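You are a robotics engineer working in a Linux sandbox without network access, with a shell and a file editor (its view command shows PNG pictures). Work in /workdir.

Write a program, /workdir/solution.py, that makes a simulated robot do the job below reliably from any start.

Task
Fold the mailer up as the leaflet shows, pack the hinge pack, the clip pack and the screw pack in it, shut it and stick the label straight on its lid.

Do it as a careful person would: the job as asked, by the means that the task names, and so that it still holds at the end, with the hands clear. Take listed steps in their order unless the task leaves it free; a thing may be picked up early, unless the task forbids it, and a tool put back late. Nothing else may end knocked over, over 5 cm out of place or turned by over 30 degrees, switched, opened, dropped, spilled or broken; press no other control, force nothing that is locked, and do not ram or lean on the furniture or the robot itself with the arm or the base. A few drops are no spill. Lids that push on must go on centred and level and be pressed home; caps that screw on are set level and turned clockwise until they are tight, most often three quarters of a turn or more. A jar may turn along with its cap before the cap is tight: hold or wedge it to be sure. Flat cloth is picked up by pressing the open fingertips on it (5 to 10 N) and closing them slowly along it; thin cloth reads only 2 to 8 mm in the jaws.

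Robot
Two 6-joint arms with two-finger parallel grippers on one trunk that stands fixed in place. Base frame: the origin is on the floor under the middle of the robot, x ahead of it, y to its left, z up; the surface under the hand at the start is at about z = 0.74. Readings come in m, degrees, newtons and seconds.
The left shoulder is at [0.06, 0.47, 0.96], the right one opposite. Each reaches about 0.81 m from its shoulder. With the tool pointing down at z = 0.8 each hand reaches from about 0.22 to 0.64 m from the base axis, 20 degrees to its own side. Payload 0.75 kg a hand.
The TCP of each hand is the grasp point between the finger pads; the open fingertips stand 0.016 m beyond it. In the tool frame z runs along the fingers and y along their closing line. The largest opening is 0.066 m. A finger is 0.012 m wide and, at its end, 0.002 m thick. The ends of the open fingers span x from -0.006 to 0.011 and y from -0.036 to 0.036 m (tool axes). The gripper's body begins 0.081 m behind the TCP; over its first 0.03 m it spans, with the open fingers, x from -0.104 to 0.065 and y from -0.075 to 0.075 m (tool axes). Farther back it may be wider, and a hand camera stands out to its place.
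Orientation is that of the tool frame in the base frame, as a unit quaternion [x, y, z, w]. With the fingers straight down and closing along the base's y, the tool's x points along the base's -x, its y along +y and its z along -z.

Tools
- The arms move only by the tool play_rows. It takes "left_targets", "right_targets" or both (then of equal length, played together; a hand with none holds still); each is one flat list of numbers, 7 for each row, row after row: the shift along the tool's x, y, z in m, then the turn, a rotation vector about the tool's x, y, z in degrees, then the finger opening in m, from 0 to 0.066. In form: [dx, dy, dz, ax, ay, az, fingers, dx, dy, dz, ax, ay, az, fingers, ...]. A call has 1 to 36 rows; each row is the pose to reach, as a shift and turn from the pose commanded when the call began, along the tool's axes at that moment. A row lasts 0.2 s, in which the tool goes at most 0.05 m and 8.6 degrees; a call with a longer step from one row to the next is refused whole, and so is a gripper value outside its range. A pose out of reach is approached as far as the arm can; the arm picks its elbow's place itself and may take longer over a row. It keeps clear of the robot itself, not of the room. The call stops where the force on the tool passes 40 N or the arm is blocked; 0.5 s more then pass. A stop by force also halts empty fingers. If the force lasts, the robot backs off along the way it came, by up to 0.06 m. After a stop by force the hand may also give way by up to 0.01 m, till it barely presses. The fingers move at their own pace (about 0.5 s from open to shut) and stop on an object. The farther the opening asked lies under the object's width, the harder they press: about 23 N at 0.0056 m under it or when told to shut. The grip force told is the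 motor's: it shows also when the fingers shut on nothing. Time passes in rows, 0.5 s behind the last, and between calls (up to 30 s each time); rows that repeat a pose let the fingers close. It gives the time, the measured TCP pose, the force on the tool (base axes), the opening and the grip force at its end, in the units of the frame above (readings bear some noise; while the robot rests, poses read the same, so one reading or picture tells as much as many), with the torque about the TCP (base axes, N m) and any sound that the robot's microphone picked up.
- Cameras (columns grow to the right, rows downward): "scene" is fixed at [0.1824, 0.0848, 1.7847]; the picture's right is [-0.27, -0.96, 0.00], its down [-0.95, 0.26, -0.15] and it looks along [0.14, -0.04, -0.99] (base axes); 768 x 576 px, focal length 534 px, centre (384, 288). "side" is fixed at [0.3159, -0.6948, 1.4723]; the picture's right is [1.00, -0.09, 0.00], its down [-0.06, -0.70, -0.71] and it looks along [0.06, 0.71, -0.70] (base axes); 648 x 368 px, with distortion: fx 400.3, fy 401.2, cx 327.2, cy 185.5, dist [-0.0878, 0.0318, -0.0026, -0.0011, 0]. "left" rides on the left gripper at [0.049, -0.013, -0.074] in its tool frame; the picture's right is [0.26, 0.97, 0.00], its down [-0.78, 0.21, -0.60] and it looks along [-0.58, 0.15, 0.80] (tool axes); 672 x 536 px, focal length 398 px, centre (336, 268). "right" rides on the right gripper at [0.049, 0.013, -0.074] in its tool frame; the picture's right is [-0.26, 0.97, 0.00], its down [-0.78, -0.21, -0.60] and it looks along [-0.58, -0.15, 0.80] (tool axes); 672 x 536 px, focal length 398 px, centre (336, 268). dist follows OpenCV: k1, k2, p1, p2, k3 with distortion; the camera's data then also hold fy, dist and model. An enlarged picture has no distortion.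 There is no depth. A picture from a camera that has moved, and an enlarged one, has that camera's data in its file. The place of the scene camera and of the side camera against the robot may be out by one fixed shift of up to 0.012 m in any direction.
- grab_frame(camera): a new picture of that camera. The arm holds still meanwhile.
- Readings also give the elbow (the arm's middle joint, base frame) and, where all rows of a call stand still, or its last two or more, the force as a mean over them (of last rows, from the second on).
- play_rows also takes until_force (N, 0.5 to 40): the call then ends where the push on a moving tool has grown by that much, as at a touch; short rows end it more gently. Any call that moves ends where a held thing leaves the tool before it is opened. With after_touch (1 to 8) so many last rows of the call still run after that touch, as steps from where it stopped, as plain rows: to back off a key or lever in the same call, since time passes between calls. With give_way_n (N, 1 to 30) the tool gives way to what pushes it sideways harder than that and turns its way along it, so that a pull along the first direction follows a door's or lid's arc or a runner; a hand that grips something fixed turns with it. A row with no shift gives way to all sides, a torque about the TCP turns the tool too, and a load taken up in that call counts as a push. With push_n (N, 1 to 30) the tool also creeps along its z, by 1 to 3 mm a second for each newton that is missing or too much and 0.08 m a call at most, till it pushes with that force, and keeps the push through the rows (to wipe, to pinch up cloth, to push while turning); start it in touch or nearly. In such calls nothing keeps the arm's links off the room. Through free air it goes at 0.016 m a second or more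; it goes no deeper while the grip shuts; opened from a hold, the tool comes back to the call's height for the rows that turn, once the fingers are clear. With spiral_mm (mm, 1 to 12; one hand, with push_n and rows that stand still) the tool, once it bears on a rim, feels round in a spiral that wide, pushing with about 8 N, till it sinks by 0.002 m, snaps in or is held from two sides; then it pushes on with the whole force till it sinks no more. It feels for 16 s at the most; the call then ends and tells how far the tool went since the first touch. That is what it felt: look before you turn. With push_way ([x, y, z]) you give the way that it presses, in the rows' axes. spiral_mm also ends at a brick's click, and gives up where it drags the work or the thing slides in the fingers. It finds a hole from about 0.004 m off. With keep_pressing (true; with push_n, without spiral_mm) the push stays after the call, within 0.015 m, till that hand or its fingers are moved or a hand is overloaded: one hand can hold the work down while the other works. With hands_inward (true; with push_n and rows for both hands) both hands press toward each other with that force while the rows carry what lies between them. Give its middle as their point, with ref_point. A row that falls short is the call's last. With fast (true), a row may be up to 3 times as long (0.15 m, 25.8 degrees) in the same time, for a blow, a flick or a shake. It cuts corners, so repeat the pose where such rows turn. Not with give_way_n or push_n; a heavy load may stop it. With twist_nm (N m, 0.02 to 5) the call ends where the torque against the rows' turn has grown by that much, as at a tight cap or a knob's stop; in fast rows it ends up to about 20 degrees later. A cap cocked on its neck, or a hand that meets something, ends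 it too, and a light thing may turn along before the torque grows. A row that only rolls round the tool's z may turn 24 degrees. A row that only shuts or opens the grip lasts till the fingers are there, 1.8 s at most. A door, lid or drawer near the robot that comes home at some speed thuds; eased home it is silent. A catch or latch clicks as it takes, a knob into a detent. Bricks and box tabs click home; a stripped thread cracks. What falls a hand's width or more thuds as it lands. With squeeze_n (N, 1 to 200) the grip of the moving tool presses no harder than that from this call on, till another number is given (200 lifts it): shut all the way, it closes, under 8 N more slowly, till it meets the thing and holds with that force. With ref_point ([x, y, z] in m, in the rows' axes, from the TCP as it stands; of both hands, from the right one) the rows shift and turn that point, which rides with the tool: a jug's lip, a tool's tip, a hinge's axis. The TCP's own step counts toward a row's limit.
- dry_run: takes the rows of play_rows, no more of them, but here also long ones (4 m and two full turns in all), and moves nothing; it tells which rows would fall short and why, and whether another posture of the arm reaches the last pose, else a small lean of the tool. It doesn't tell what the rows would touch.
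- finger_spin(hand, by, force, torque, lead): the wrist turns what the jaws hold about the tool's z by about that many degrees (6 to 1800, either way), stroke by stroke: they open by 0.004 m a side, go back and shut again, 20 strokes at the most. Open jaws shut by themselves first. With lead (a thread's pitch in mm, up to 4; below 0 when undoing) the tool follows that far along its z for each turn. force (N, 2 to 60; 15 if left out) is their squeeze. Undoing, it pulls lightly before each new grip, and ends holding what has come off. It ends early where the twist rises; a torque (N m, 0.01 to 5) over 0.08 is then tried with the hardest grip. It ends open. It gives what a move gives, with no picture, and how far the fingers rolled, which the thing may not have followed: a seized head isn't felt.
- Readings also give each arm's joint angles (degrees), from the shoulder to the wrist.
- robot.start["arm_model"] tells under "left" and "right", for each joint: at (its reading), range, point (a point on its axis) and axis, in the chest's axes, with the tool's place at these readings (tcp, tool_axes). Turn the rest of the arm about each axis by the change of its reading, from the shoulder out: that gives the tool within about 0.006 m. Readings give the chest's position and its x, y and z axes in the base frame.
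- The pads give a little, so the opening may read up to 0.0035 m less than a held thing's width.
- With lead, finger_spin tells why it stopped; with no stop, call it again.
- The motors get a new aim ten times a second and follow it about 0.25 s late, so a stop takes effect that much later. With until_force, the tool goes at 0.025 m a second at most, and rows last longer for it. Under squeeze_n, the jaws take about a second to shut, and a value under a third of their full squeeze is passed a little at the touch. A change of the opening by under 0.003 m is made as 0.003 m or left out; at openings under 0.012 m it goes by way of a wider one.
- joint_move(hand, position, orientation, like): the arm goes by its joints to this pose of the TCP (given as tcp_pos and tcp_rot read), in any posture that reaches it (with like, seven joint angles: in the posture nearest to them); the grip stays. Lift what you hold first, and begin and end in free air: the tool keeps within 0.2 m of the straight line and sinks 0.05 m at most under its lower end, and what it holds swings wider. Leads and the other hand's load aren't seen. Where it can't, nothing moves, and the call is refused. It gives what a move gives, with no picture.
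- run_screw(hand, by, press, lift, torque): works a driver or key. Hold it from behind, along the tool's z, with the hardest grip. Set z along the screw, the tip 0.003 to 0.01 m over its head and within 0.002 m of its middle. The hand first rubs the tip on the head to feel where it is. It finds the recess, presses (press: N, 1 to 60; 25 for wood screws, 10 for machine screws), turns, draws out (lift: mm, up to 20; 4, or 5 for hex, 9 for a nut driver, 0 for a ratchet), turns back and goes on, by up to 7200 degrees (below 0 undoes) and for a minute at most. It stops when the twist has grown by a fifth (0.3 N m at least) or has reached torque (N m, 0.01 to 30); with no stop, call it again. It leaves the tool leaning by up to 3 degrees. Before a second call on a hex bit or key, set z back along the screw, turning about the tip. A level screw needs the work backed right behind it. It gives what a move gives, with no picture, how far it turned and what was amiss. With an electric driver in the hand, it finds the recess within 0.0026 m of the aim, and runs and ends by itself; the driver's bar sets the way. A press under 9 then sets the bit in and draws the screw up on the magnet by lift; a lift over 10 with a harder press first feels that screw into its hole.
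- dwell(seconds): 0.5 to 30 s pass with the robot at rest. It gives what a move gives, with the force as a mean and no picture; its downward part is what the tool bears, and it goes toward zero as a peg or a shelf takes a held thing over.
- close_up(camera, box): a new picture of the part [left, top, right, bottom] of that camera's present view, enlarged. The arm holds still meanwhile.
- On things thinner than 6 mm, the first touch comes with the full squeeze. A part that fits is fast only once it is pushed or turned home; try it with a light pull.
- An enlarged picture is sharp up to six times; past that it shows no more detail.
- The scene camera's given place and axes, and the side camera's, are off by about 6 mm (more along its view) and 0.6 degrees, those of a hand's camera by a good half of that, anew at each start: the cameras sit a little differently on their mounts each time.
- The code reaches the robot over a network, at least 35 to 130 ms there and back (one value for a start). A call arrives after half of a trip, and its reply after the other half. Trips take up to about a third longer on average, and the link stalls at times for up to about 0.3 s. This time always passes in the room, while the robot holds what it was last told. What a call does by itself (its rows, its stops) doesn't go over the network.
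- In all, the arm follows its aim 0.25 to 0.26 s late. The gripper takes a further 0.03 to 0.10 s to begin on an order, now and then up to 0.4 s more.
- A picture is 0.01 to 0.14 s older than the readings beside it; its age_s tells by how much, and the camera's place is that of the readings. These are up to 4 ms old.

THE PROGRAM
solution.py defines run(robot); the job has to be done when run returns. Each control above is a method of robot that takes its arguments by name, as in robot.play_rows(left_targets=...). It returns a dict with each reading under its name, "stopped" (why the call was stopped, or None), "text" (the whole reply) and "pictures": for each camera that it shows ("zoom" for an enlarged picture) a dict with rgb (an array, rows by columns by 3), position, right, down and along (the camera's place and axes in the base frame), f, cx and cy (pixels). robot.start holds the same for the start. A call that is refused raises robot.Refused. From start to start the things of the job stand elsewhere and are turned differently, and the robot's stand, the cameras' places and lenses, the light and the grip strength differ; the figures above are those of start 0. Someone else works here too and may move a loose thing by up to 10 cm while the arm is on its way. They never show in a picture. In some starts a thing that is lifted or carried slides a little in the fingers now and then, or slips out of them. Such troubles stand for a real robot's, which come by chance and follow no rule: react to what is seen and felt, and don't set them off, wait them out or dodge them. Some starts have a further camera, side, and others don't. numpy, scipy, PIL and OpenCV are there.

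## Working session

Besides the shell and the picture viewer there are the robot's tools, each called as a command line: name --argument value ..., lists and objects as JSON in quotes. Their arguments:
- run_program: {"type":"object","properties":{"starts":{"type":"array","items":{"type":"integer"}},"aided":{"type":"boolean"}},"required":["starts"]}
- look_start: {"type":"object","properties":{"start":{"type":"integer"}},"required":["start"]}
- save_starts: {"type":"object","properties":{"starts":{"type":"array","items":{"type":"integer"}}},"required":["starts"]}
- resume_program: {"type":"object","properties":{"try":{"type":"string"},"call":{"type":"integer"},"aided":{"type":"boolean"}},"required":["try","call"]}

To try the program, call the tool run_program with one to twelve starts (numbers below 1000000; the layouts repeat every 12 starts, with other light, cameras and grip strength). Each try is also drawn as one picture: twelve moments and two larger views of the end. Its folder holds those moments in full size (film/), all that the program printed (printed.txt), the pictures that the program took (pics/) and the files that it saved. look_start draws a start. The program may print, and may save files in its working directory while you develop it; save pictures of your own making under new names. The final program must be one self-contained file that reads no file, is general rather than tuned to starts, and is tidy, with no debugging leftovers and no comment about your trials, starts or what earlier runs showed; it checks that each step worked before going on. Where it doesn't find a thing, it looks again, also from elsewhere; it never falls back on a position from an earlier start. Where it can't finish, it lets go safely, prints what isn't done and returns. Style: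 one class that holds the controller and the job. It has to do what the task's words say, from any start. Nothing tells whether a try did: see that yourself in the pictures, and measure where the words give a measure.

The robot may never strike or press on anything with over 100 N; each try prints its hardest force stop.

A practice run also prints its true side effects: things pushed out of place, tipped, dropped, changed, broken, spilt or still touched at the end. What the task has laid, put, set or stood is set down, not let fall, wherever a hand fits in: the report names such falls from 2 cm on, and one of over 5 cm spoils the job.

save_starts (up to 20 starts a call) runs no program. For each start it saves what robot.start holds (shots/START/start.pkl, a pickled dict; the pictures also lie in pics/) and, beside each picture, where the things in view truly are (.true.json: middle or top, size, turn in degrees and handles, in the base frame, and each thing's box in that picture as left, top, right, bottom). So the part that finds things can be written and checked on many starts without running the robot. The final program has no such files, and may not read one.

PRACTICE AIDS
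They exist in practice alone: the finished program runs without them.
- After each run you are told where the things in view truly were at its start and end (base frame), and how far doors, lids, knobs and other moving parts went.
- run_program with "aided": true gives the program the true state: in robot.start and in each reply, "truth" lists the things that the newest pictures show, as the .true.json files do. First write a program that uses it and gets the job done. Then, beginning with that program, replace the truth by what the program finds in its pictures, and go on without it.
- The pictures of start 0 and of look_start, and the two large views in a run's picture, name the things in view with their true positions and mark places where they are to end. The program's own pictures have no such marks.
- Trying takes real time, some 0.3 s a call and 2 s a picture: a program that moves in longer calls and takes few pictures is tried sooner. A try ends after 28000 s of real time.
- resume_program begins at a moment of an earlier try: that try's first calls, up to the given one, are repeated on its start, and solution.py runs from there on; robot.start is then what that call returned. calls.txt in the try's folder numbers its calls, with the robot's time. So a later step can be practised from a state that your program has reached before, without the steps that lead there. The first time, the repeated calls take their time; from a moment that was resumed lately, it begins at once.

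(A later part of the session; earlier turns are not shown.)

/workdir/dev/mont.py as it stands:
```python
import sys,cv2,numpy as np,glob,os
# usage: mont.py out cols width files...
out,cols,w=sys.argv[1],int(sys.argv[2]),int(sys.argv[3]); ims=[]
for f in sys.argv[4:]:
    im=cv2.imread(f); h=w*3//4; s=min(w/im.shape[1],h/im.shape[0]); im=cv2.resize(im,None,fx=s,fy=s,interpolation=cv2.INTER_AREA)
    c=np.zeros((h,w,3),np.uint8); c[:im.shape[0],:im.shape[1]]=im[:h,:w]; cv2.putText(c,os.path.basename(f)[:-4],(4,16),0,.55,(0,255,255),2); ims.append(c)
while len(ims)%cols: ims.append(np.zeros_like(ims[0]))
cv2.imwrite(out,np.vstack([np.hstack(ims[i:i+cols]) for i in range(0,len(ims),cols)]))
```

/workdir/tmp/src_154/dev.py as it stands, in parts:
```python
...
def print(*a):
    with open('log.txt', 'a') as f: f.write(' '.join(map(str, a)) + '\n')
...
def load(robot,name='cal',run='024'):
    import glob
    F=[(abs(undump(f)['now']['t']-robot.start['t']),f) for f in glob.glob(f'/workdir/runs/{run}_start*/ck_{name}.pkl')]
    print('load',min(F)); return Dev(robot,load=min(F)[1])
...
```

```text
start 257: the program ran to its end; ended at 1358 s after 803 calls; force stops 0; side effects: none; picture: runs/154_start257/film.png
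truly, at the start (base frame, m): mailer middle [0.425, -0.042, 0.741], turned 75.0 degrees; hinge pack middle [0.348, 0.477, 0.748], turned 92.0 degrees; mailer inside top [0.421, -0.041, 0.743], turned 75.0 degrees; clip pack middle [0.49, 0.266, 0.748], turned -87.0 degrees; screw pack middle [0.505, 0.356, 0.748], turned -62.0 degrees; label middle [0.528, -0.341, 0.815], turned -76.0 degrees; mailer lid middle [0.269, 0.0, 0.741], turned to -0.0 degrees (shut 90.0, open 0.0); mailer back wall middle [0.346, -0.021, 0.741], turned to -0.0 degrees (shut 90.0, open 0.0); mailer left lid wing middle [0.241, -0.104, 0.741], turned to 0.0 degrees (shut 90.0, open 0.0); mailer left back ear middle [0.317, -0.136, 0.741], turned to 0.0 degrees (shut 90.0, open 0.0); mailer tuck flap middle [0.196, 0.019, 0.741], turned to -0.0 degrees (shut 90.0, open 0.0); mailer right back ear middle [0.378, 0.093, 0.741], turned to 0.0 degrees (shut 90.0, open 0.0); mailer right lid wing middle [0.296, 0.103, 0.741], turned to 0.0 degrees (shut 90.0, open 0.0); mailer right inner wall middle [0.474, 0.139, 0.741], turned to 0.0 degrees (shut 90.0, open 0.0); mailer right wall top middle [0.466, 0.109, 0.741], turned to 0.0 degrees (shut 90.0, open 0.0); mailer left outer wall middle [0.393, -0.164, 0.741], turned to -0.0 degrees (shut 90.0, open 0.0)
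truly, at the end (base frame, m): mailer middle [0.399, 0.041, 0.741], turned -89.0 degrees; hinge pack middle [0.406, -0.005, 0.751], turned 3.0 degrees; mailer inside top [0.403, 0.041, 0.743], turned -89.0 degrees; clip pack middle [0.406, 0.095, 0.751], turned 180.0 degrees; screw pack middle [0.403, 0.046, 0.751], turned -179.0 degrees; label middle [0.399, 0.019, 0.796], turned -89.0 degrees; mailer left wall top middle [0.397, 0.136, 0.796], turned to 93.5 degrees (shut 90.0, open 0.0); mailer left front ear middle [0.367, 0.135, 0.768], turned to 89.5 degrees (shut 90.0, open 0.0); label feeder middle [0.567, -0.331, 0.777], turned -76.0 degrees; mailer left outer wall middle [0.397, 0.139, 0.769], turned to 89.5 degrees (shut 90.0, open 0.0); mailer left inner wall middle [0.397, 0.132, 0.769], turned to 85.8 degrees (shut 90.0, open 0.0); mailer left lid wing middle [0.398, 0.126, 0.774], turned to 95.2 degrees (shut 90.0, open 0.0); mailer left back ear middle [0.427, 0.136, 0.767], turned to 89.5 degrees (shut 90.0, open 0.0); mailer right wall top middle [0.4, -0.054, 0.796], turned to 94.1 degrees (shut 90.0, open 0.0); mailer right front ear middle [0.369, -0.055, 0.768], turned to 89.5 degrees (shut 90.0, open 0.0); mailer right outer wall middle [0.4, -0.058, 0.769], turned to 89.5 degrees (shut 90.0, open 0.0)
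truly, parts that move: mailer lid turns from 90 (shut) to 0 (open) degrees: -0 at the start, -4.7 to 91.5 on the way, 91.4 at the end; mailer back wall turns from 90 (shut) to 0 (open) degrees: -0 at the start, -0 to 146.7 on the way, 91.1 at the end; mailer left lid wing turns from 90 (shut) to 0 (open) degrees: 0 at the start, -6.1 to 165.9 on the way, 95.2 at the end; mailer left back ear turns from 90 (shut) to 0 (open) degrees: 0 at the start, -25.2 to 141.7 on the way, 89.5 at the end; mailer tuck flap turns from 90 (shut) to 0 (open) degrees: -0 at the start, -0 to 117.1 on the way, 88.1 at the end; mailer right back ear turns from 90 (shut) to 0 (open) degrees: 0 at the start, -25.2 to 152.4 on the way, 89.5 at the end; mailer right lid wing turns from 90 (shut) to 0 (open) degrees: 0 at the start, -1.9 to 171 on the way, 99.1 at the end; mailer right inner wall turns from 90 (shut) to 0 (open) degrees: 0 at the start, 0 to 109.3 on the way, 85.1 at the end
The mailer is folded, packed, shut and labelled.

start 258: the program ran to its end; ended at 1443 s after 846 calls; force stops 0; side effects: none; picture: runs/154_start258/film.png
truly, at the start (base frame, m): mailer middle [0.508, 0.097, 0.741], turned 86.0 degrees; hinge pack middle [0.343, 0.304, 0.748], turned 1.0 degrees; mailer inside top [0.504, 0.098, 0.743], turned 86.0 degrees; clip pack middle [0.611, 0.439, 0.748], turned -79.0 degrees; screw pack middle [0.447, 0.422, 0.748], turned -105.0 degrees; label middle [0.46, -0.365, 0.815], turned -56.0 degrees; mailer right lid wing middle [0.353, 0.215, 0.741], turned to 0.0 degrees (shut 90.0, open 0.0); mailer right back ear middle [0.436, 0.221, 0.741], turned to 0.0 degrees (shut 90.0, open 0.0); mailer left lid wing middle [0.339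, 0.001, 0.741], turned to 0.0 degrees (shut 90.0, open 0.0); mailer right inner wall middle [0.52, 0.284, 0.741], turned to 0.0 degrees (shut 90.0, open 0.0); mailer right wall top middle [0.518, 0.254, 0.741], turned to 0.0 degrees (shut 90.0, open 0.0); mailer right outer wall middle [0.516, 0.223, 0.741], turned to -0.0 degrees (shut 90.0, open 0.0); mailer left back ear middle [0.42, -0.016, 0.741], turned to 0.0 degrees (shut 90.0, open 0.0); mailer tuck flap middle [0.271, 0.113, 0.741], turned to -0.0 degrees (shut 90.0, open 0.0); mailer lid middle [0.347, 0.108, 0.741], turned to -0.0 degrees (shut 90.0, open 0.0); mailer back wall middle [0.426, 0.103, 0.741], turned to -0.0 degrees (shut 90.0, open 0.0)
truly, at the end (base frame, m): mailer middle [0.389, 0.033, 0.741], turned -86.0 degrees; hinge pack middle [0.398, -0.015, 0.751], turned -176.0 degrees; mailer inside top [0.393, 0.034, 0.743], turned -86.0 degrees; clip pack middle [0.389, 0.085, 0.751], turned -178.0 degrees; screw pack middle [0.396, 0.037, 0.751], turned -176.0 degrees; label middle [0.391, 0.012, 0.796], turned -86.0 degrees; label feeder middle [0.493, -0.343, 0.777], turned -56.0 degrees; mailer left wall top middle [0.383, 0.128, 0.796], turned to 92.4 degrees (shut 90.0, open 0.0); mailer left front ear middle [0.352, 0.126, 0.768], turned to 89.5 degrees (shut 90.0, open 0.0); mailer left outer wall middle [0.382, 0.132, 0.769], turned to 89.5 degrees (shut 90.0, open 0.0); mailer left inner wall middle [0.383, 0.124, 0.769], turned to 86.8 degrees (shut 90.0, open 0.0); mailer left lid wing middle [0.384, 0.118, 0.774], turned to 95.7 degrees (shut 90.0, open 0.0); mailer left back ear middle [0.412, 0.13, 0.767], turned to 89.5 degrees (shut 90.0, open 0.0); mailer right wall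 top middle [0.395, -0.062, 0.796], turned to 94.0 degrees (shut 90.0, open 0.0); mailer right front ear middle [0.364, -0.064, 0.768], turned to 89.5 degrees (shut 90.0, open 0.0); mailer right outer wall middle [0.395, -0.065, 0.769], turned to 89.5 degrees (shut 90.0, open 0.0)
truly, parts that move: mailer right lid wing turns from 90 (shut) to 0 (open) degrees: 0 at the start, 0 to 166.2 on the way, 96.2 at the end; mailer right back ear turns from 90 (shut) to 0 (open) degrees: 0 at the start, -21.9 to 154.8 on the way, 89.5 at the end; mailer left lid wing turns from 90 (shut) to 0 (open) degrees: 0 at the start, -0.4 to 164.8 on the way, 95.7 at the end; mailer right inner wall turns from 90 (shut) to 0 (open) degrees: 0 at the start, 0 to 109.4 on the way, 85.3 at the end; mailer right wall top turns from 90 (shut) to 0 (open) degrees: 0 at the start, -1.1 to 98.7 on the way, 94 at the end; mailer right outer wall turns from 90 (shut) to 0 (open) degrees: -0 at the start, -0 to 90.5 on the way, 89.5 at the end; mailer left back ear turns from 90 (shut) to 0 (open) degrees: 0 at the start, -21.9 to 141.1 on the way, 89.5 at the end; mailer tuck flap turns from 90 (shut) to 0 (open) degrees: -0 at the start, -0 to 116.1 on the way, 88 at the end
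The mailer is folded, packed, shut and labelled.

start 259: the program ran to its end; ended at 1218 s after 691 calls; force stops 0; side effects: none; picture: runs/154_start259/film.png
truly, at the start (base frame, m): mailer middle [0.354, -0.072, 0.741], turned -92.0 degrees; hinge pack middle [0.525, 0.358, 0.748], turned 7.0 degrees; mailer inside top [0.358, -0.073, 0.743], turned -92.0 degrees; clip pack middle [0.441, 0.271, 0.748], turned 37.0 degrees; screw pack middle [0.287, 0.274, 0.748], turned -92.0 degrees; label middle [0.458, -0.408, 0.815], turned -115.0 degrees; mailer left inner wall middle [0.361, 0.115, 0.741], turned to 0.0 degrees (shut 90.0, open 0.0); mailer left wall top middle [0.36, 0.084, 0.741], turned to 0.0 degrees (shut 90.0, open 0.0); mailer front wall middle [0.273, -0.069, 0.741], turned to 0.0 degrees (shut 90.0, open 0.0); mailer right outer wall middle [0.35, -0.198, 0.741], turned to -0.0 degrees (shut 90.0, open 0.0); mailer left outer wall middle [0.359, 0.054, 0.741], turned to -0.0 degrees (shut 90.0, open 0.0); mailer right front ear middle [0.27, -0.188, 0.741], turned to -0.0 degrees (shut 90.0, open 0.0); mailer left front ear middle [0.278, 0.049, 0.741], turned to -0.0 degrees (shut 90.0, open 0.0); mailer right wall top middle [0.348, -0.229, 0.741], turned to 0.0 degrees (shut 90.0, open 0.0); mailer back wall middle [0.436, -0.075, 0.741], turned to -0.0 degrees (shut 90.0, open 0.0); mailer right back ear middle [0.43, -0.194, 0.741], turned to 0.0 degrees (shut 90.0, open 0.0)
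truly, at the end (base frame, m): mailer middle [0.394, 0.044, 0.741], turned -90.0 degrees; hinge pack middle [0.402, -0.003, 0.751], turned -1.0 degrees; mailer inside top [0.398, 0.044, 0.743], turned -90.0 degrees; clip pack middle [0.401, 0.096, 0.751], turned -2.0 degrees; screw pack middle [0.402, 0.049, 0.751], turned 180.0 degrees; label middle [0.394, 0.025, 0.796], turned -91.0 degrees; label feeder middle [0.494, -0.425, 0.777], turned -115.0 degrees; mailer left wall top middle [0.394, 0.139, 0.796], turned to 94.0 degrees (shut 90.0, open 0.0); mailer left front ear middle [0.363, 0.139, 0.768], turned to 89.5 degrees (shut 90.0, open 0.0); mailer left outer wall middle [0.394, 0.143, 0.769], turned to 89.5 degrees (shut 90.0, open 0.0); mailer left inner wall middle [0.394, 0.136, 0.769], turned to 85.3 degrees (shut 90.0, open 0.0); mailer left lid wing middle [0.395, 0.128, 0.774], turned to 99.1 degrees (shut 90.0, open 0.0); mailer left back ear middle [0.424, 0.139, 0.767], turned to 89.5 degrees (shut 90.0, open 0.0); mailer right wall top middle [0.393, -0.051, 0.796], turned to 94.8 degrees (shut 90.0, open 0.0); mailer lid middle [0.394, 0.044, 0.794], turned to 91.4 degrees (shut 90.0, open 0.0); mailer front wall middle [0.339, 0.044, 0.769], turned to 89.4 degrees (shut 90.0, open 0.0)
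truly, parts that move: mailer left inner wall turns from 90 (shut) to 0 (open) degrees: 0 at the start, 0 to 105.1 on the way, 85.3 at the end; mailer left wall top turns from 90 (shut) to 0 (open) degrees: 0 at the start, 0 to 98.1 on the way, 94 at the end; mailer front wall turns from 90 (shut) to 0 (open) degrees: 0 at the start, 0 to 153.5 on the way, 89.4 at the end; mailer right outer wall turns from 90 (shut) to 0 (open) degrees: -0 at the start, -0 to 90.6 on the way, 89.5 at the end; mailer left outer wall turns from 90 (shut) to 0 (open) degrees: -0 at the start, -0 to 94.1 on the way, 89.5 at the end; mailer right front ear turns from 90 (shut) to 0 (open) degrees: -0 at the start, -54.3 to 160.6 on the way, 89.5 at the end; mailer left front ear turns from 90 (shut) to 0 (open) degrees: -0 at the start, -54.3 to 150.9 on the way, 89.5 at the end; mailer right wall top turns from 90 (shut) to 0 (open) degrees: 0 at the start, -0.6 to 98.9 on the way, 94.8 at the end
The mailer is folded, packed, shut and labelled.

start 260: the program ran to its end; ended at 1305 s after 769 calls; force stops 0; side effects: none; picture: runs/154_start260/film.png
truly, at the start (base frame, m): mailer middle [0.362, 0.046, 0.741], turned -106.0 degrees; hinge pack middle [0.403, 0.446, 0.748], turned 23.0 degrees; mailer inside top [0.365, 0.045, 0.743], turned -106.0 degrees; clip pack middle [0.505, 0.281, 0.748], turned -174.0 degrees; screw pack middle [0.555, 0.214, 0.748], turned 92.0 degrees; label middle [0.396, -0.329, 0.815], turned -90.0 degrees; mailer left front ear middle [0.316, 0.181, 0.741], turned to -0.0 degrees (shut 90.0, open 0.0); mailer left wall top middle [0.404, 0.197, 0.741], turned to 0.0 degrees (shut 90.0, open 0.0); mailer left inner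 wall middle [0.412, 0.226, 0.741], turned to 0.0 degrees (shut 90.0, open 0.0); mailer left outer wall middle [0.395, 0.167, 0.741], turned to -0.0 degrees (shut 90.0, open 0.0); mailer left back ear middle [0.471, 0.138, 0.741], turned to 0.0 degrees (shut 90.0, open 0.0); mailer right outer wall middle [0.328, -0.076, 0.741], turned to -0.0 degrees (shut 90.0, open 0.0); mailer front wall middle [0.283, 0.067, 0.741], turned to 0.0 degrees (shut 90.0, open 0.0); mailer right back ear middle [0.407, -0.09, 0.741], turned to 0.0 degrees (shut 90.0, open 0.0); mailer right wall top middle [0.32, -0.106, 0.741], turned to 0.0 degrees (shut 90.0, open 0.0); mailer right front ear middle [0.253, -0.047, 0.741], turned to -0.0 degrees (shut 90.0, open 0.0)
truly, at the end (base frame, m): mailer middle [0.381, 0.036, 0.741], turned -86.0 degrees; hinge pack middle [0.394, -0.011, 0.751], turned -174.0 degrees; mailer inside top [0.385, 0.037, 0.743], turned -86.0 degrees; clip pack middle [0.382, 0.089, 0.751], turned -176.0 degrees; screw pack middle [0.388, 0.041, 0.751], turned 4.0 degrees; label middle [0.386, 0.017, 0.796], turned -86.0 degrees; label feeder middle [0.436, -0.329, 0.777], turned -90.0 degrees; mailer left wall top middle [0.374, 0.131, 0.796], turned to 92.6 degrees (shut 90.0, open 0.0); mailer left front ear middle [0.343, 0.129, 0.768], turned to 89.5 degrees (shut 90.0, open 0.0); mailer left outer wall middle [0.373, 0.135, 0.769], turned to 89.5 degrees (shut 90.0, open 0.0); mailer left inner wall middle [0.374, 0.128, 0.769], turned to 86.7 degrees (shut 90.0, open 0.0); mailer left lid wing middle [0.375, 0.12, 0.774], turned to 98.7 degrees (shut 90.0, open 0.0); mailer left back ear middle [0.404, 0.134, 0.767], turned to 89.5 degrees (shut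 90.0, open 0.0); mailer right wall top middle [0.388, -0.059, 0.796], turned to 93.8 degrees (shut 90.0, open 0.0); mailer right front ear middle [0.357, -0.061, 0.768], turned to 89.5 degrees (shut 90.0, open 0.0); mailer right outer wall middle [0.388, -0.062, 0.769], turned to 89.5 degrees (shut 90.0, open 0.0)
truly, parts that move: mailer left front ear turns from 90 (shut) to 0 (open) degrees: -0 at the start, -57.4 to 147 on the way, 89.5 at the end; mailer left wall top turns from 90 (shut) to 0 (open) degrees: 0 at the start, 0 to 98.3 on the way, 92.6 at the end; mailer left inner wall turns from 90 (shut) to 0 (open) degrees: 0 at the start, 0 to 101.4 on the way, 86.7 at the end; mailer left outer wall turns from 90 (shut) to 0 (open) degrees: -0 at the start, -0 to 92.8 on the way, 89.5 at the end; mailer left back ear turns from 90 (shut) to 0 (open) degrees: 0 at the start, -23.3 to 144.9 on the way, 89.5 at the end; mailer right outer wall turns from 90 (shut) to 0 (open) degrees: -0 at the start, -0 to 90.6 on the way, 89.5 at the end; mailer front wall turns from 90 (shut) to 0 (open) degrees: 0 at the start, 0 to 154.4 on the way, 89.4 at the end; mailer right back ear turns from 90 (shut) to 0 (open) degrees: 0 at the start, -23.3 to 147.1 on the way, 89.5 at the end
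The mailer is folded, packed, shut and labelled.

start 261: the program ran to its end; ended at 1271 s after 756 calls; force stops 0; side effects: none; picture: runs/154_start261/film.png
truly, at the start (base frame, m): mailer middle [0.315, -0.093, 0.741], turned -113.0 degrees; hinge pack middle [0.574, 0.249, 0.748], turned 100.0 degrees; mailer inside top [0.319, -0.094, 0.743], turned -113.0 degrees; clip pack middle [0.352, 0.274, 0.748], turned 154.0 degrees; screw pack middle [0.238, 0.281, 0.748], turned -44.0 degrees; label middle [0.536, -0.411, 0.815], turned -113.0 degrees; mailer back wall middle [0.39, -0.125, 0.741], turned to -0.0 degrees (shut 90.0, open 0.0); mailer front wall middle [0.241, -0.061, 0.741], turned to 0.0 degrees (shut 90.0, open 0.0); mailer left outer wall middle [0.365, 0.023, 0.741], turned to -0.0 degrees (shut 90.0, open 0.0); mailer left back ear middle [0.436, -0.015, 0.741], turned to 0.0 degrees (shut 90.0, open 0.0); mailer right outer wall middle [0.266, -0.208, 0.741], turned to -0.0 degrees (shut 90.0, open 0.0); mailer right back ear middle [0.342, -0.233, 0.741], turned to 0.0 degrees (shut 90.0, open 0.0); mailer lid middle [0.464, -0.156, 0.741], turned to -0.0 degrees (shut 90.0, open 0.0); mailer left front ear middle [0.288, 0.048, 0.741], turned to -0.0 degrees (shut 90.0, open 0.0); mailer left wall top middle [0.377, 0.052, 0.741], turned to 0.0 degrees (shut 90.0, open 0.0); mailer left inner wall middle [0.389, 0.08, 0.741], turned to 0.0 degrees (shut 90.0, open 0.0)
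truly, at the end (base frame, m): mailer middle [0.4, 0.034, 0.741], turned -90.0 degrees; hinge pack middle [0.405, -0.014, 0.751], turned 2.0 degrees; mailer inside top [0.404, 0.034, 0.743], turned -90.0 degrees; clip pack middle [0.402, 0.087, 0.751], turned -1.0 degrees; screw pack middle [0.402, 0.037, 0.751], turned -180.0 degrees; label middle [0.401, 0.012, 0.796], turned -90.0 degrees; mailer left wall top middle [0.4, 0.129, 0.796], turned to 92.7 degrees (shut 90.0, open 0.0); label feeder middle [0.573, -0.427, 0.777], turned -113.0 degrees; mailer left front ear middle [0.369, 0.129, 0.768], turned to 89.5 degrees (shut 90.0, open 0.0); mailer left outer wall middle [0.4, 0.133, 0.769], turned to 89.5 degrees (shut 90.0, open 0.0); mailer left inner wall middle [0.4, 0.126, 0.769], turned to 86.6 degrees (shut 90.0, open 0.0); mailer left lid wing middle [0.4, 0.118, 0.774], turned to 99.6 degrees (shut 90.0, open 0.0); mailer left back ear middle [0.429, 0.129, 0.767], turned to 89.5 degrees (shut 90.0, open 0.0); mailer right wall top middle [0.4, -0.061, 0.796], turned to 93.5 degrees (shut 90.0, open 0.0); mailer right front ear middle [0.369, -0.061, 0.768], turned to 89.5 degrees (shut 90.0, open 0.0); mailer right outer wall middle [0.4, -0.064, 0.769], turned to 89.5 degrees (shut 90.0, open 0.0)
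truly, parts that move: mailer back wall turns from 90 (shut) to 0 (open) degrees: -0 at the start, -0.1 to 148.2 on the way, 91.1 at the end; mailer front wall turns from 90 (shut) to 0 (open) degrees: 0 at the start, 0 to 150.8 on the way, 89.3 at the end; mailer left outer wall turns from 90 (shut) to 0 (open) degrees: -0 at the start, -0 to 93.8 on the way, 89.5 at the end; mailer left back ear turns from 90 (shut) to 0 (open) degrees: 0 at the start, -27.9 to 142.9 on the way, 89.5 at the end; mailer right outer wall turns from 90 (shut) to 0 (open) degrees: -0 at the start, -0 to 90.5 on the way, 89.5 at the end; mailer right back ear turns from 90 (shut) to 0 (open) degrees: 0 at the start, -27.9 to 151 on the way, 89.5 at the end; mailer lid turns from 90 (shut) to 0 (open) degrees: -0 at the start, -4.9 to 91.5 on the way, 91.4 at the end; mailer left front ear turns from 90 (shut) to 0 (open) degrees: -0 at the start, -44.5 to 151.9 on the way, 89.5 at the end
The mailer is folded, packed, shut and labelled.

start 262: the program ran to its end; ended at 1576 s after 939 calls; force stops 0; side effects: none; picture: runs/154_start262/film.png
truly, at the start (base frame, m): mailer middle [0.409, -0.11, 0.741], turned 58.0 degrees; hinge pack middle [0.45, 0.251, 0.748], turned -151.0 degrees; mailer inside top [0.406, -0.108, 0.743], turned 58.0 degrees; clip pack middle [0.342, 0.339, 0.748], turned -58.0 degrees; screw pack middle [0.627, 0.353, 0.748], turned -71.0 degrees; label middle [0.432, -0.351, 0.815], turned -99.0 degrees; mailer back wall middle [0.339, -0.067, 0.741], turned to -0.0 degrees (shut 90.0, open 0.0); mailer right lid wing middle [0.327, 0.067, 0.741], turned to 0.0 degrees (shut 90.0, open 0.0); mailer lid middle [0.272, -0.025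, 0.741], turned to -0.0 degrees (shut 90.0, open 0.0); mailer left back ear middle [0.279, -0.169, 0.741], turned to 0.0 degrees (shut 90.0, open 0.0); mailer left outer wall middle [0.343, -0.217, 0.741], turned to -0.0 degrees (shut 90.0, open 0.0); mailer right back ear middle [0.403, 0.033, 0.741], turned to 0.0 degrees (shut 90.0, open 0.0); mailer left lid wing middle [0.215, -0.116, 0.741], turned to 0.0 degrees (shut 90.0, open 0.0); mailer front wall middle [0.478, -0.152, 0.741], turned to 0.0 degrees (shut 90.0, open 0.0); mailer right outer wall middle [0.475, -0.003, 0.741], turned to -0.0 degrees (shut 90.0, open 0.0); mailer left wall top middle [0.327, -0.243, 0.741], turned to 0.0 degrees (shut 90.0, open 0.0)
truly, at the end (base frame, m): mailer middle [0.401, 0.044, 0.741], turned -89.0 degrees; hinge pack middle [0.406, -0.003, 0.751], turned -178.0 degrees; clip pack middle [0.401, 0.096, 0.751], turned -179.0 degrees; screw pack middle [0.407, 0.047, 0.751], turned 0.0 degrees; label middle [0.403, 0.023, 0.796], turned -89.0 degrees; label feeder middle [0.472, -0.358, 0.777], turned -99.0 degrees; mailer left wall top middle [0.4, 0.139, 0.796], turned to 94.1 degrees (shut 90.0, open 0.0); mailer left front ear middle [0.369, 0.138, 0.768], turned to 89.5 degrees (shut 90.0, open 0.0); mailer left outer wall middle [0.4, 0.142, 0.769], turned to 89.5 degrees (shut 90.0, open 0.0); mailer left inner wall middle [0.4, 0.135, 0.769], turned to 85.2 degrees (shut 90.0, open 0.0); mailer left lid wing middle [0.401, 0.128, 0.774], turned to 96.8 degrees (shut 90.0, open 0.0); mailer left back ear middle [0.43, 0.139, 0.767], turned to 89.5 degrees (shut 90.0, open 0.0); mailer right wall top middle [0.402, -0.052, 0.796], turned to 94.0 degrees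 (shut 90.0, open 0.0); mailer lid middle [0.402, 0.044, 0.794], turned to 91.5 degrees (shut 90.0, open 0.0); mailer front wall middle [0.347, 0.043, 0.769], turned to 89.4 degrees (shut 90.0, open 0.0); mailer tuck flap middle [0.35, 0.043, 0.768], turned to 88.0 degrees (shut 90.0, open 0.0)
truly, parts that move: mailer back wall turns from 90 (shut) to 0 (open) degrees: -0 at the start, -0.1 to 147.6 on the way, 91 at the end; mailer right lid wing turns from 90 (shut) to 0 (open) degrees: 0 at the start, -0.9 to 168.3 on the way, 97.4 at the end; mailer lid turns from 90 (shut) to 0 (open) degrees: -0 at the start, -4.4 to 91.5 on the way, 91.5 at the end; mailer left back ear turns from 90 (shut) to 0 (open) degrees: 0 at the start, -27.7 to 145.7 on the way, 89.5 at the end; mailer left outer wall turns from 90 (shut) to 0 (open) degrees: -0 at the start, -2.3 to 95 on the way, 89.5 at the end; mailer right back ear turns from 90 (shut) to 0 (open) degrees: 0 at the start, -27.7 to 144.8 on the way, 89.5 at the end; mailer left lid wing turns from 90 (shut) to 0 (open) degrees: 0 at the start, -6.1 to 162.6 on the way, 96.8 at the end; mailer front wall turns from 90 (shut) to 0 (open) degrees: 0 at the start, 0 to 152.9 on the way, 89.4 at the end
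Trouble with the left ears: a hand fell short of its way
The mailer is folded, packed, shut and labelled.
```

```bash
cd /workdir
python3 dev/mont.py tmp/a.png 4 380 $(for s in $(seq 251 262); do ls runs/154_start$s/pics/*zoom.png | tail -1; done)
cmp solution.py tmp/final_154.py && cmp solution.py runs/154_start262/solution.py && echo "final in place"
echo "--- imports/classes/prints"; grep -nE '^(import|from|class|def run)|print\(|open\(|pickle|truth|imwrite|self\.ang|self\.show|self\.cost' solution.py
echo "--- trial words"; grep -niE 'start ?[0-9]|run [0-9]|trial|debug|earlier run|todo:|fixme' solution.py
awk 'length>120' solution.py | wc -l; python3 -m pyflakes solution.py 2>&1 | head; head -20 solution.py
```

```text
final in place
--- imports/classes/prints
2:import re
3:from contextlib import suppress
4:from itertools import product
6:import cv2
7:import numpy as np
8:from scipy.ndimage import map_coordinates
9:from scipy.optimize import least_squares
10:from scipy.spatial.transform import Rotation
315:class View:
357:class Trouble(Exception):
361:class Job:
625:            print(f"Trouble with {self.todo}: {trouble}")
1984:            print(f"Not done: {self.todo} and all that follows ({trouble}).")
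1989:            print("The mailer is folded, packed, shut and labelled.")
1992:def run(robot):
--- trial words
0
python3.13: No module named pyflakes
"""Fold a roll-end mailer, pack three packs in it, shut it and label it."""
import re
from contextlib import suppress
from itertools import product

import cv2
import numpy as np
from scipy.ndimage import map_coordinates
from scipy.optimize import least_squares
from scipy.spatial.transform import Rotation

A = np.array
HANDS = ("left", "right")
SIDE = {"left": -1, "right": 1}     # the end of the mailer (sign of its x) that a hand serves
OTHER = {"left": "right", "right": "left"}

# Lengths are in mm and angles in degrees. The mailer's frame has its origin on the table
# under the middle of the floor, x along the long side and y towards the lid.
TABLE = 740.0
TIP = A([1.5, 0, 16])               # middle of the finger ends, in the tool frame
```

View /workdir/tmp/a.png

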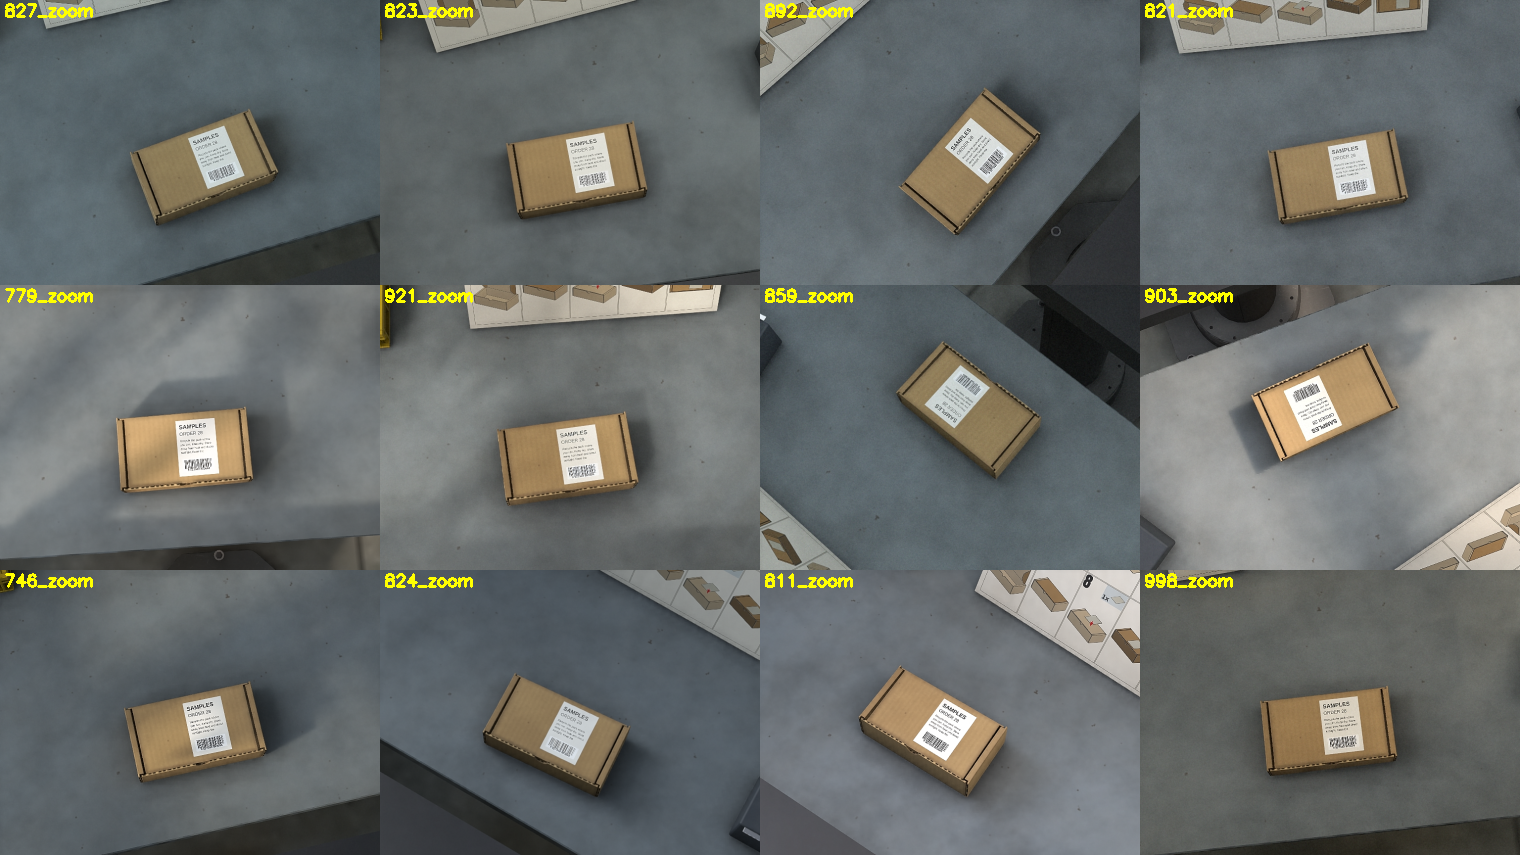

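```bash
cd /workdir && grep -n "^LABEL_PLACE" -B1 -A2 solution.py; ls runs | head -12; ls runs/00[1-4]_*/pics | head -40; cat shots/100/pics/000_scene.true.json 2>/dev/null | python3 -c "
import json,sys
d=json.load(sys.stdin)
d=d if isinstance(d,list) else d.get('things',d)
for t in d:
    if any(w in json.dumps(t) for w in ('goal','label','leaflet')): print(t)
"
```

```text
56-FEEDER_HEIGHT = 75
57:LABEL_PLACE = A([20, 2, 56.5])
58-
59-
002_start2
003_start0
004_start11
005_start11
006_start11
007_start11
008_start11
009_start11
010_start11
011_start2
011_start5
011_start7
{'name': 'label', 'centre': [0.499, -0.4, 0.815], 'size': [0.06, 0.085, 0.0], 'yaw': -89.0, 'tilt': 0, 'foot_top_z': [0.814, 0.816], 'box': [550, 363, 604, 420]}ls: cannot access 'runs/00[1-4]_*/pics': No such file or directory
```

```bash
cd /workdir && cat > solution.py <<'E'
import cv2, numpy as np
def run(robot):
    p = robot.start["pictures"]["scene"]["rgb"]
    m = (p.min(2) > 0.85 * np.percentile(p.min(2), 99)).astype(np.uint8)
    m = cv2.morphologyEx(m, cv2.MORPH_CLOSE, np.ones((15, 15), np.uint8))
    n, _, st, _ = cv2.connectedComponentsWithStats(m)
    print(st[1 + st[1:, 4].argmax()])
E
cp tmp/final_154.py solution.py; ls *.png tmp/*leaf* 2>/dev/null; ls runs/002_start2 runs/002_start2/pics runs/003_start0 runs/003_start0/pics | head -70
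```

```text
tmp/leaf.png
runs/002_start2:
blank.png
calls.txt
film.png
lab.png
leafA.png
leafB.png
leafC.png
leafD.png
printed.txt
solution.py

runs/003_start0:
calls.txt
film.png
g0.pkl
g0.png
g0z.pkl
g0z.png
g1z.pkl
g1z.png
g2.pkl
g2.png
g2z.pkl
g2z.png
g3.pkl
g3.png
h_open.pkl
h_open.png
h_shut.pkl
h_shut.png
printed.txt
solution.pyls: cannot access 'runs/002_start2/pics': No such file or directory
ls: cannot access 'runs/003_start0/pics': No such file or directory
```

```bash
cd /workdir && python3 dev/mont.py tmp/a.png 2 760 runs/002_start2/leaf[A-D].png; cmp solution.py tmp/final_154.py && echo "final in place"
```

```text
final in place
```

View /workdir/tmp/a.png

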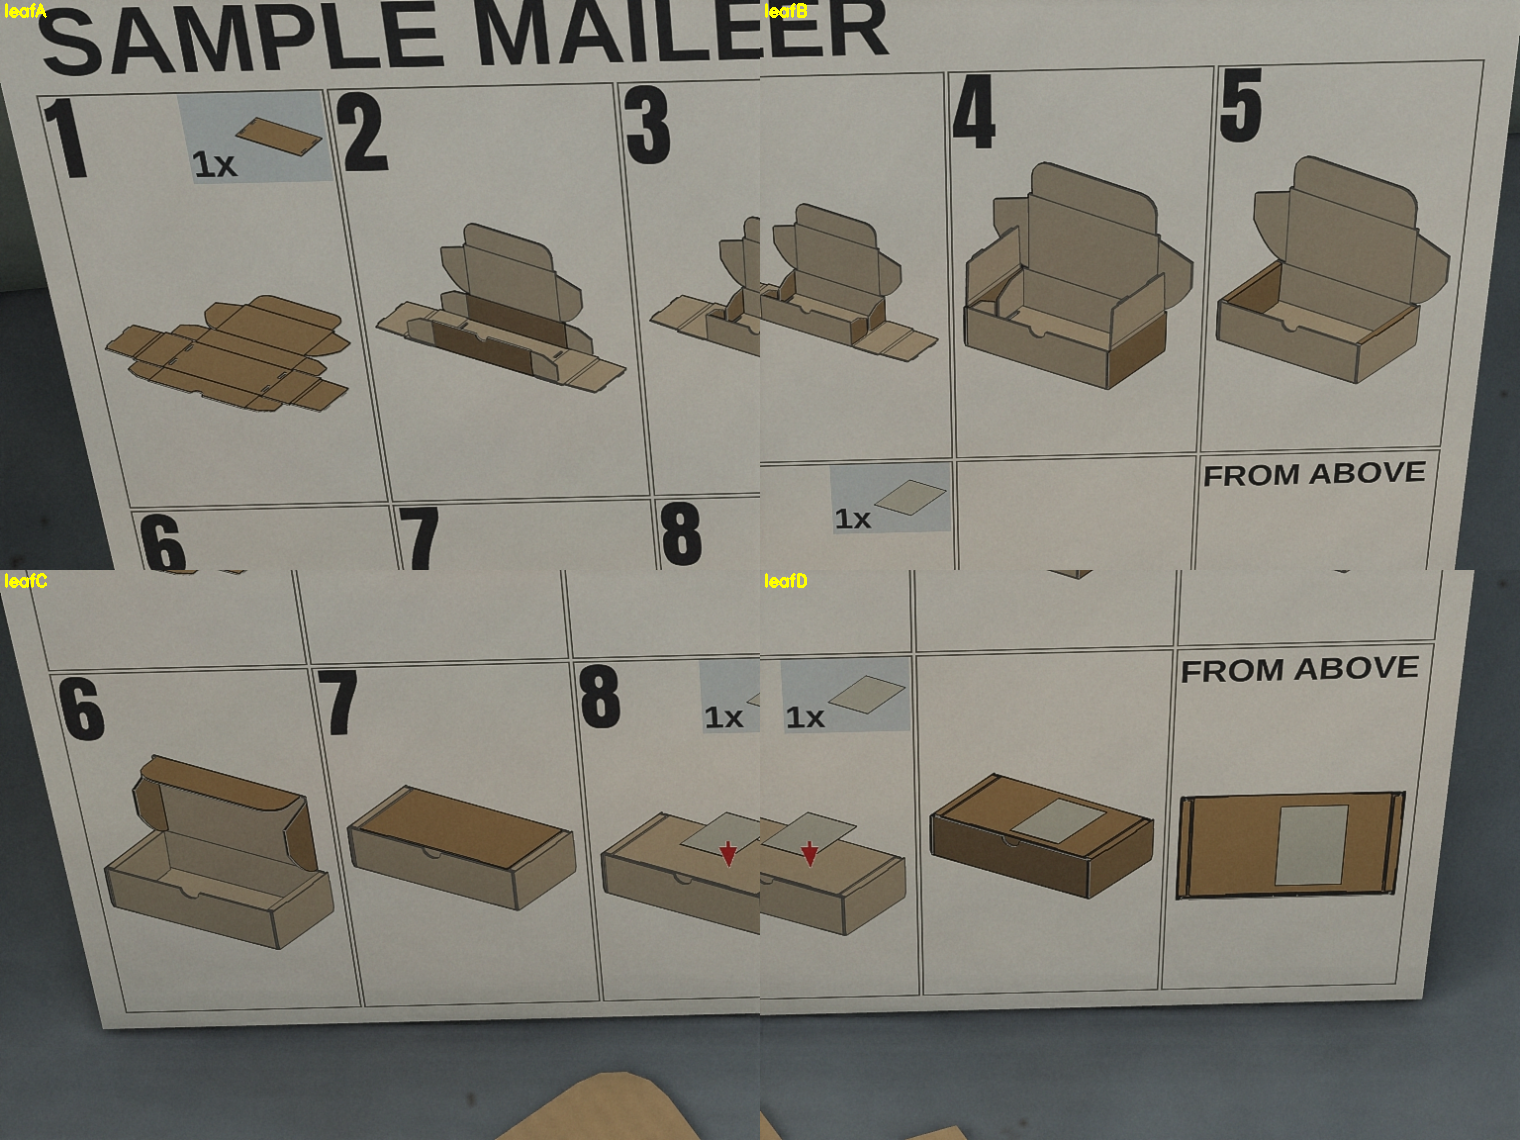

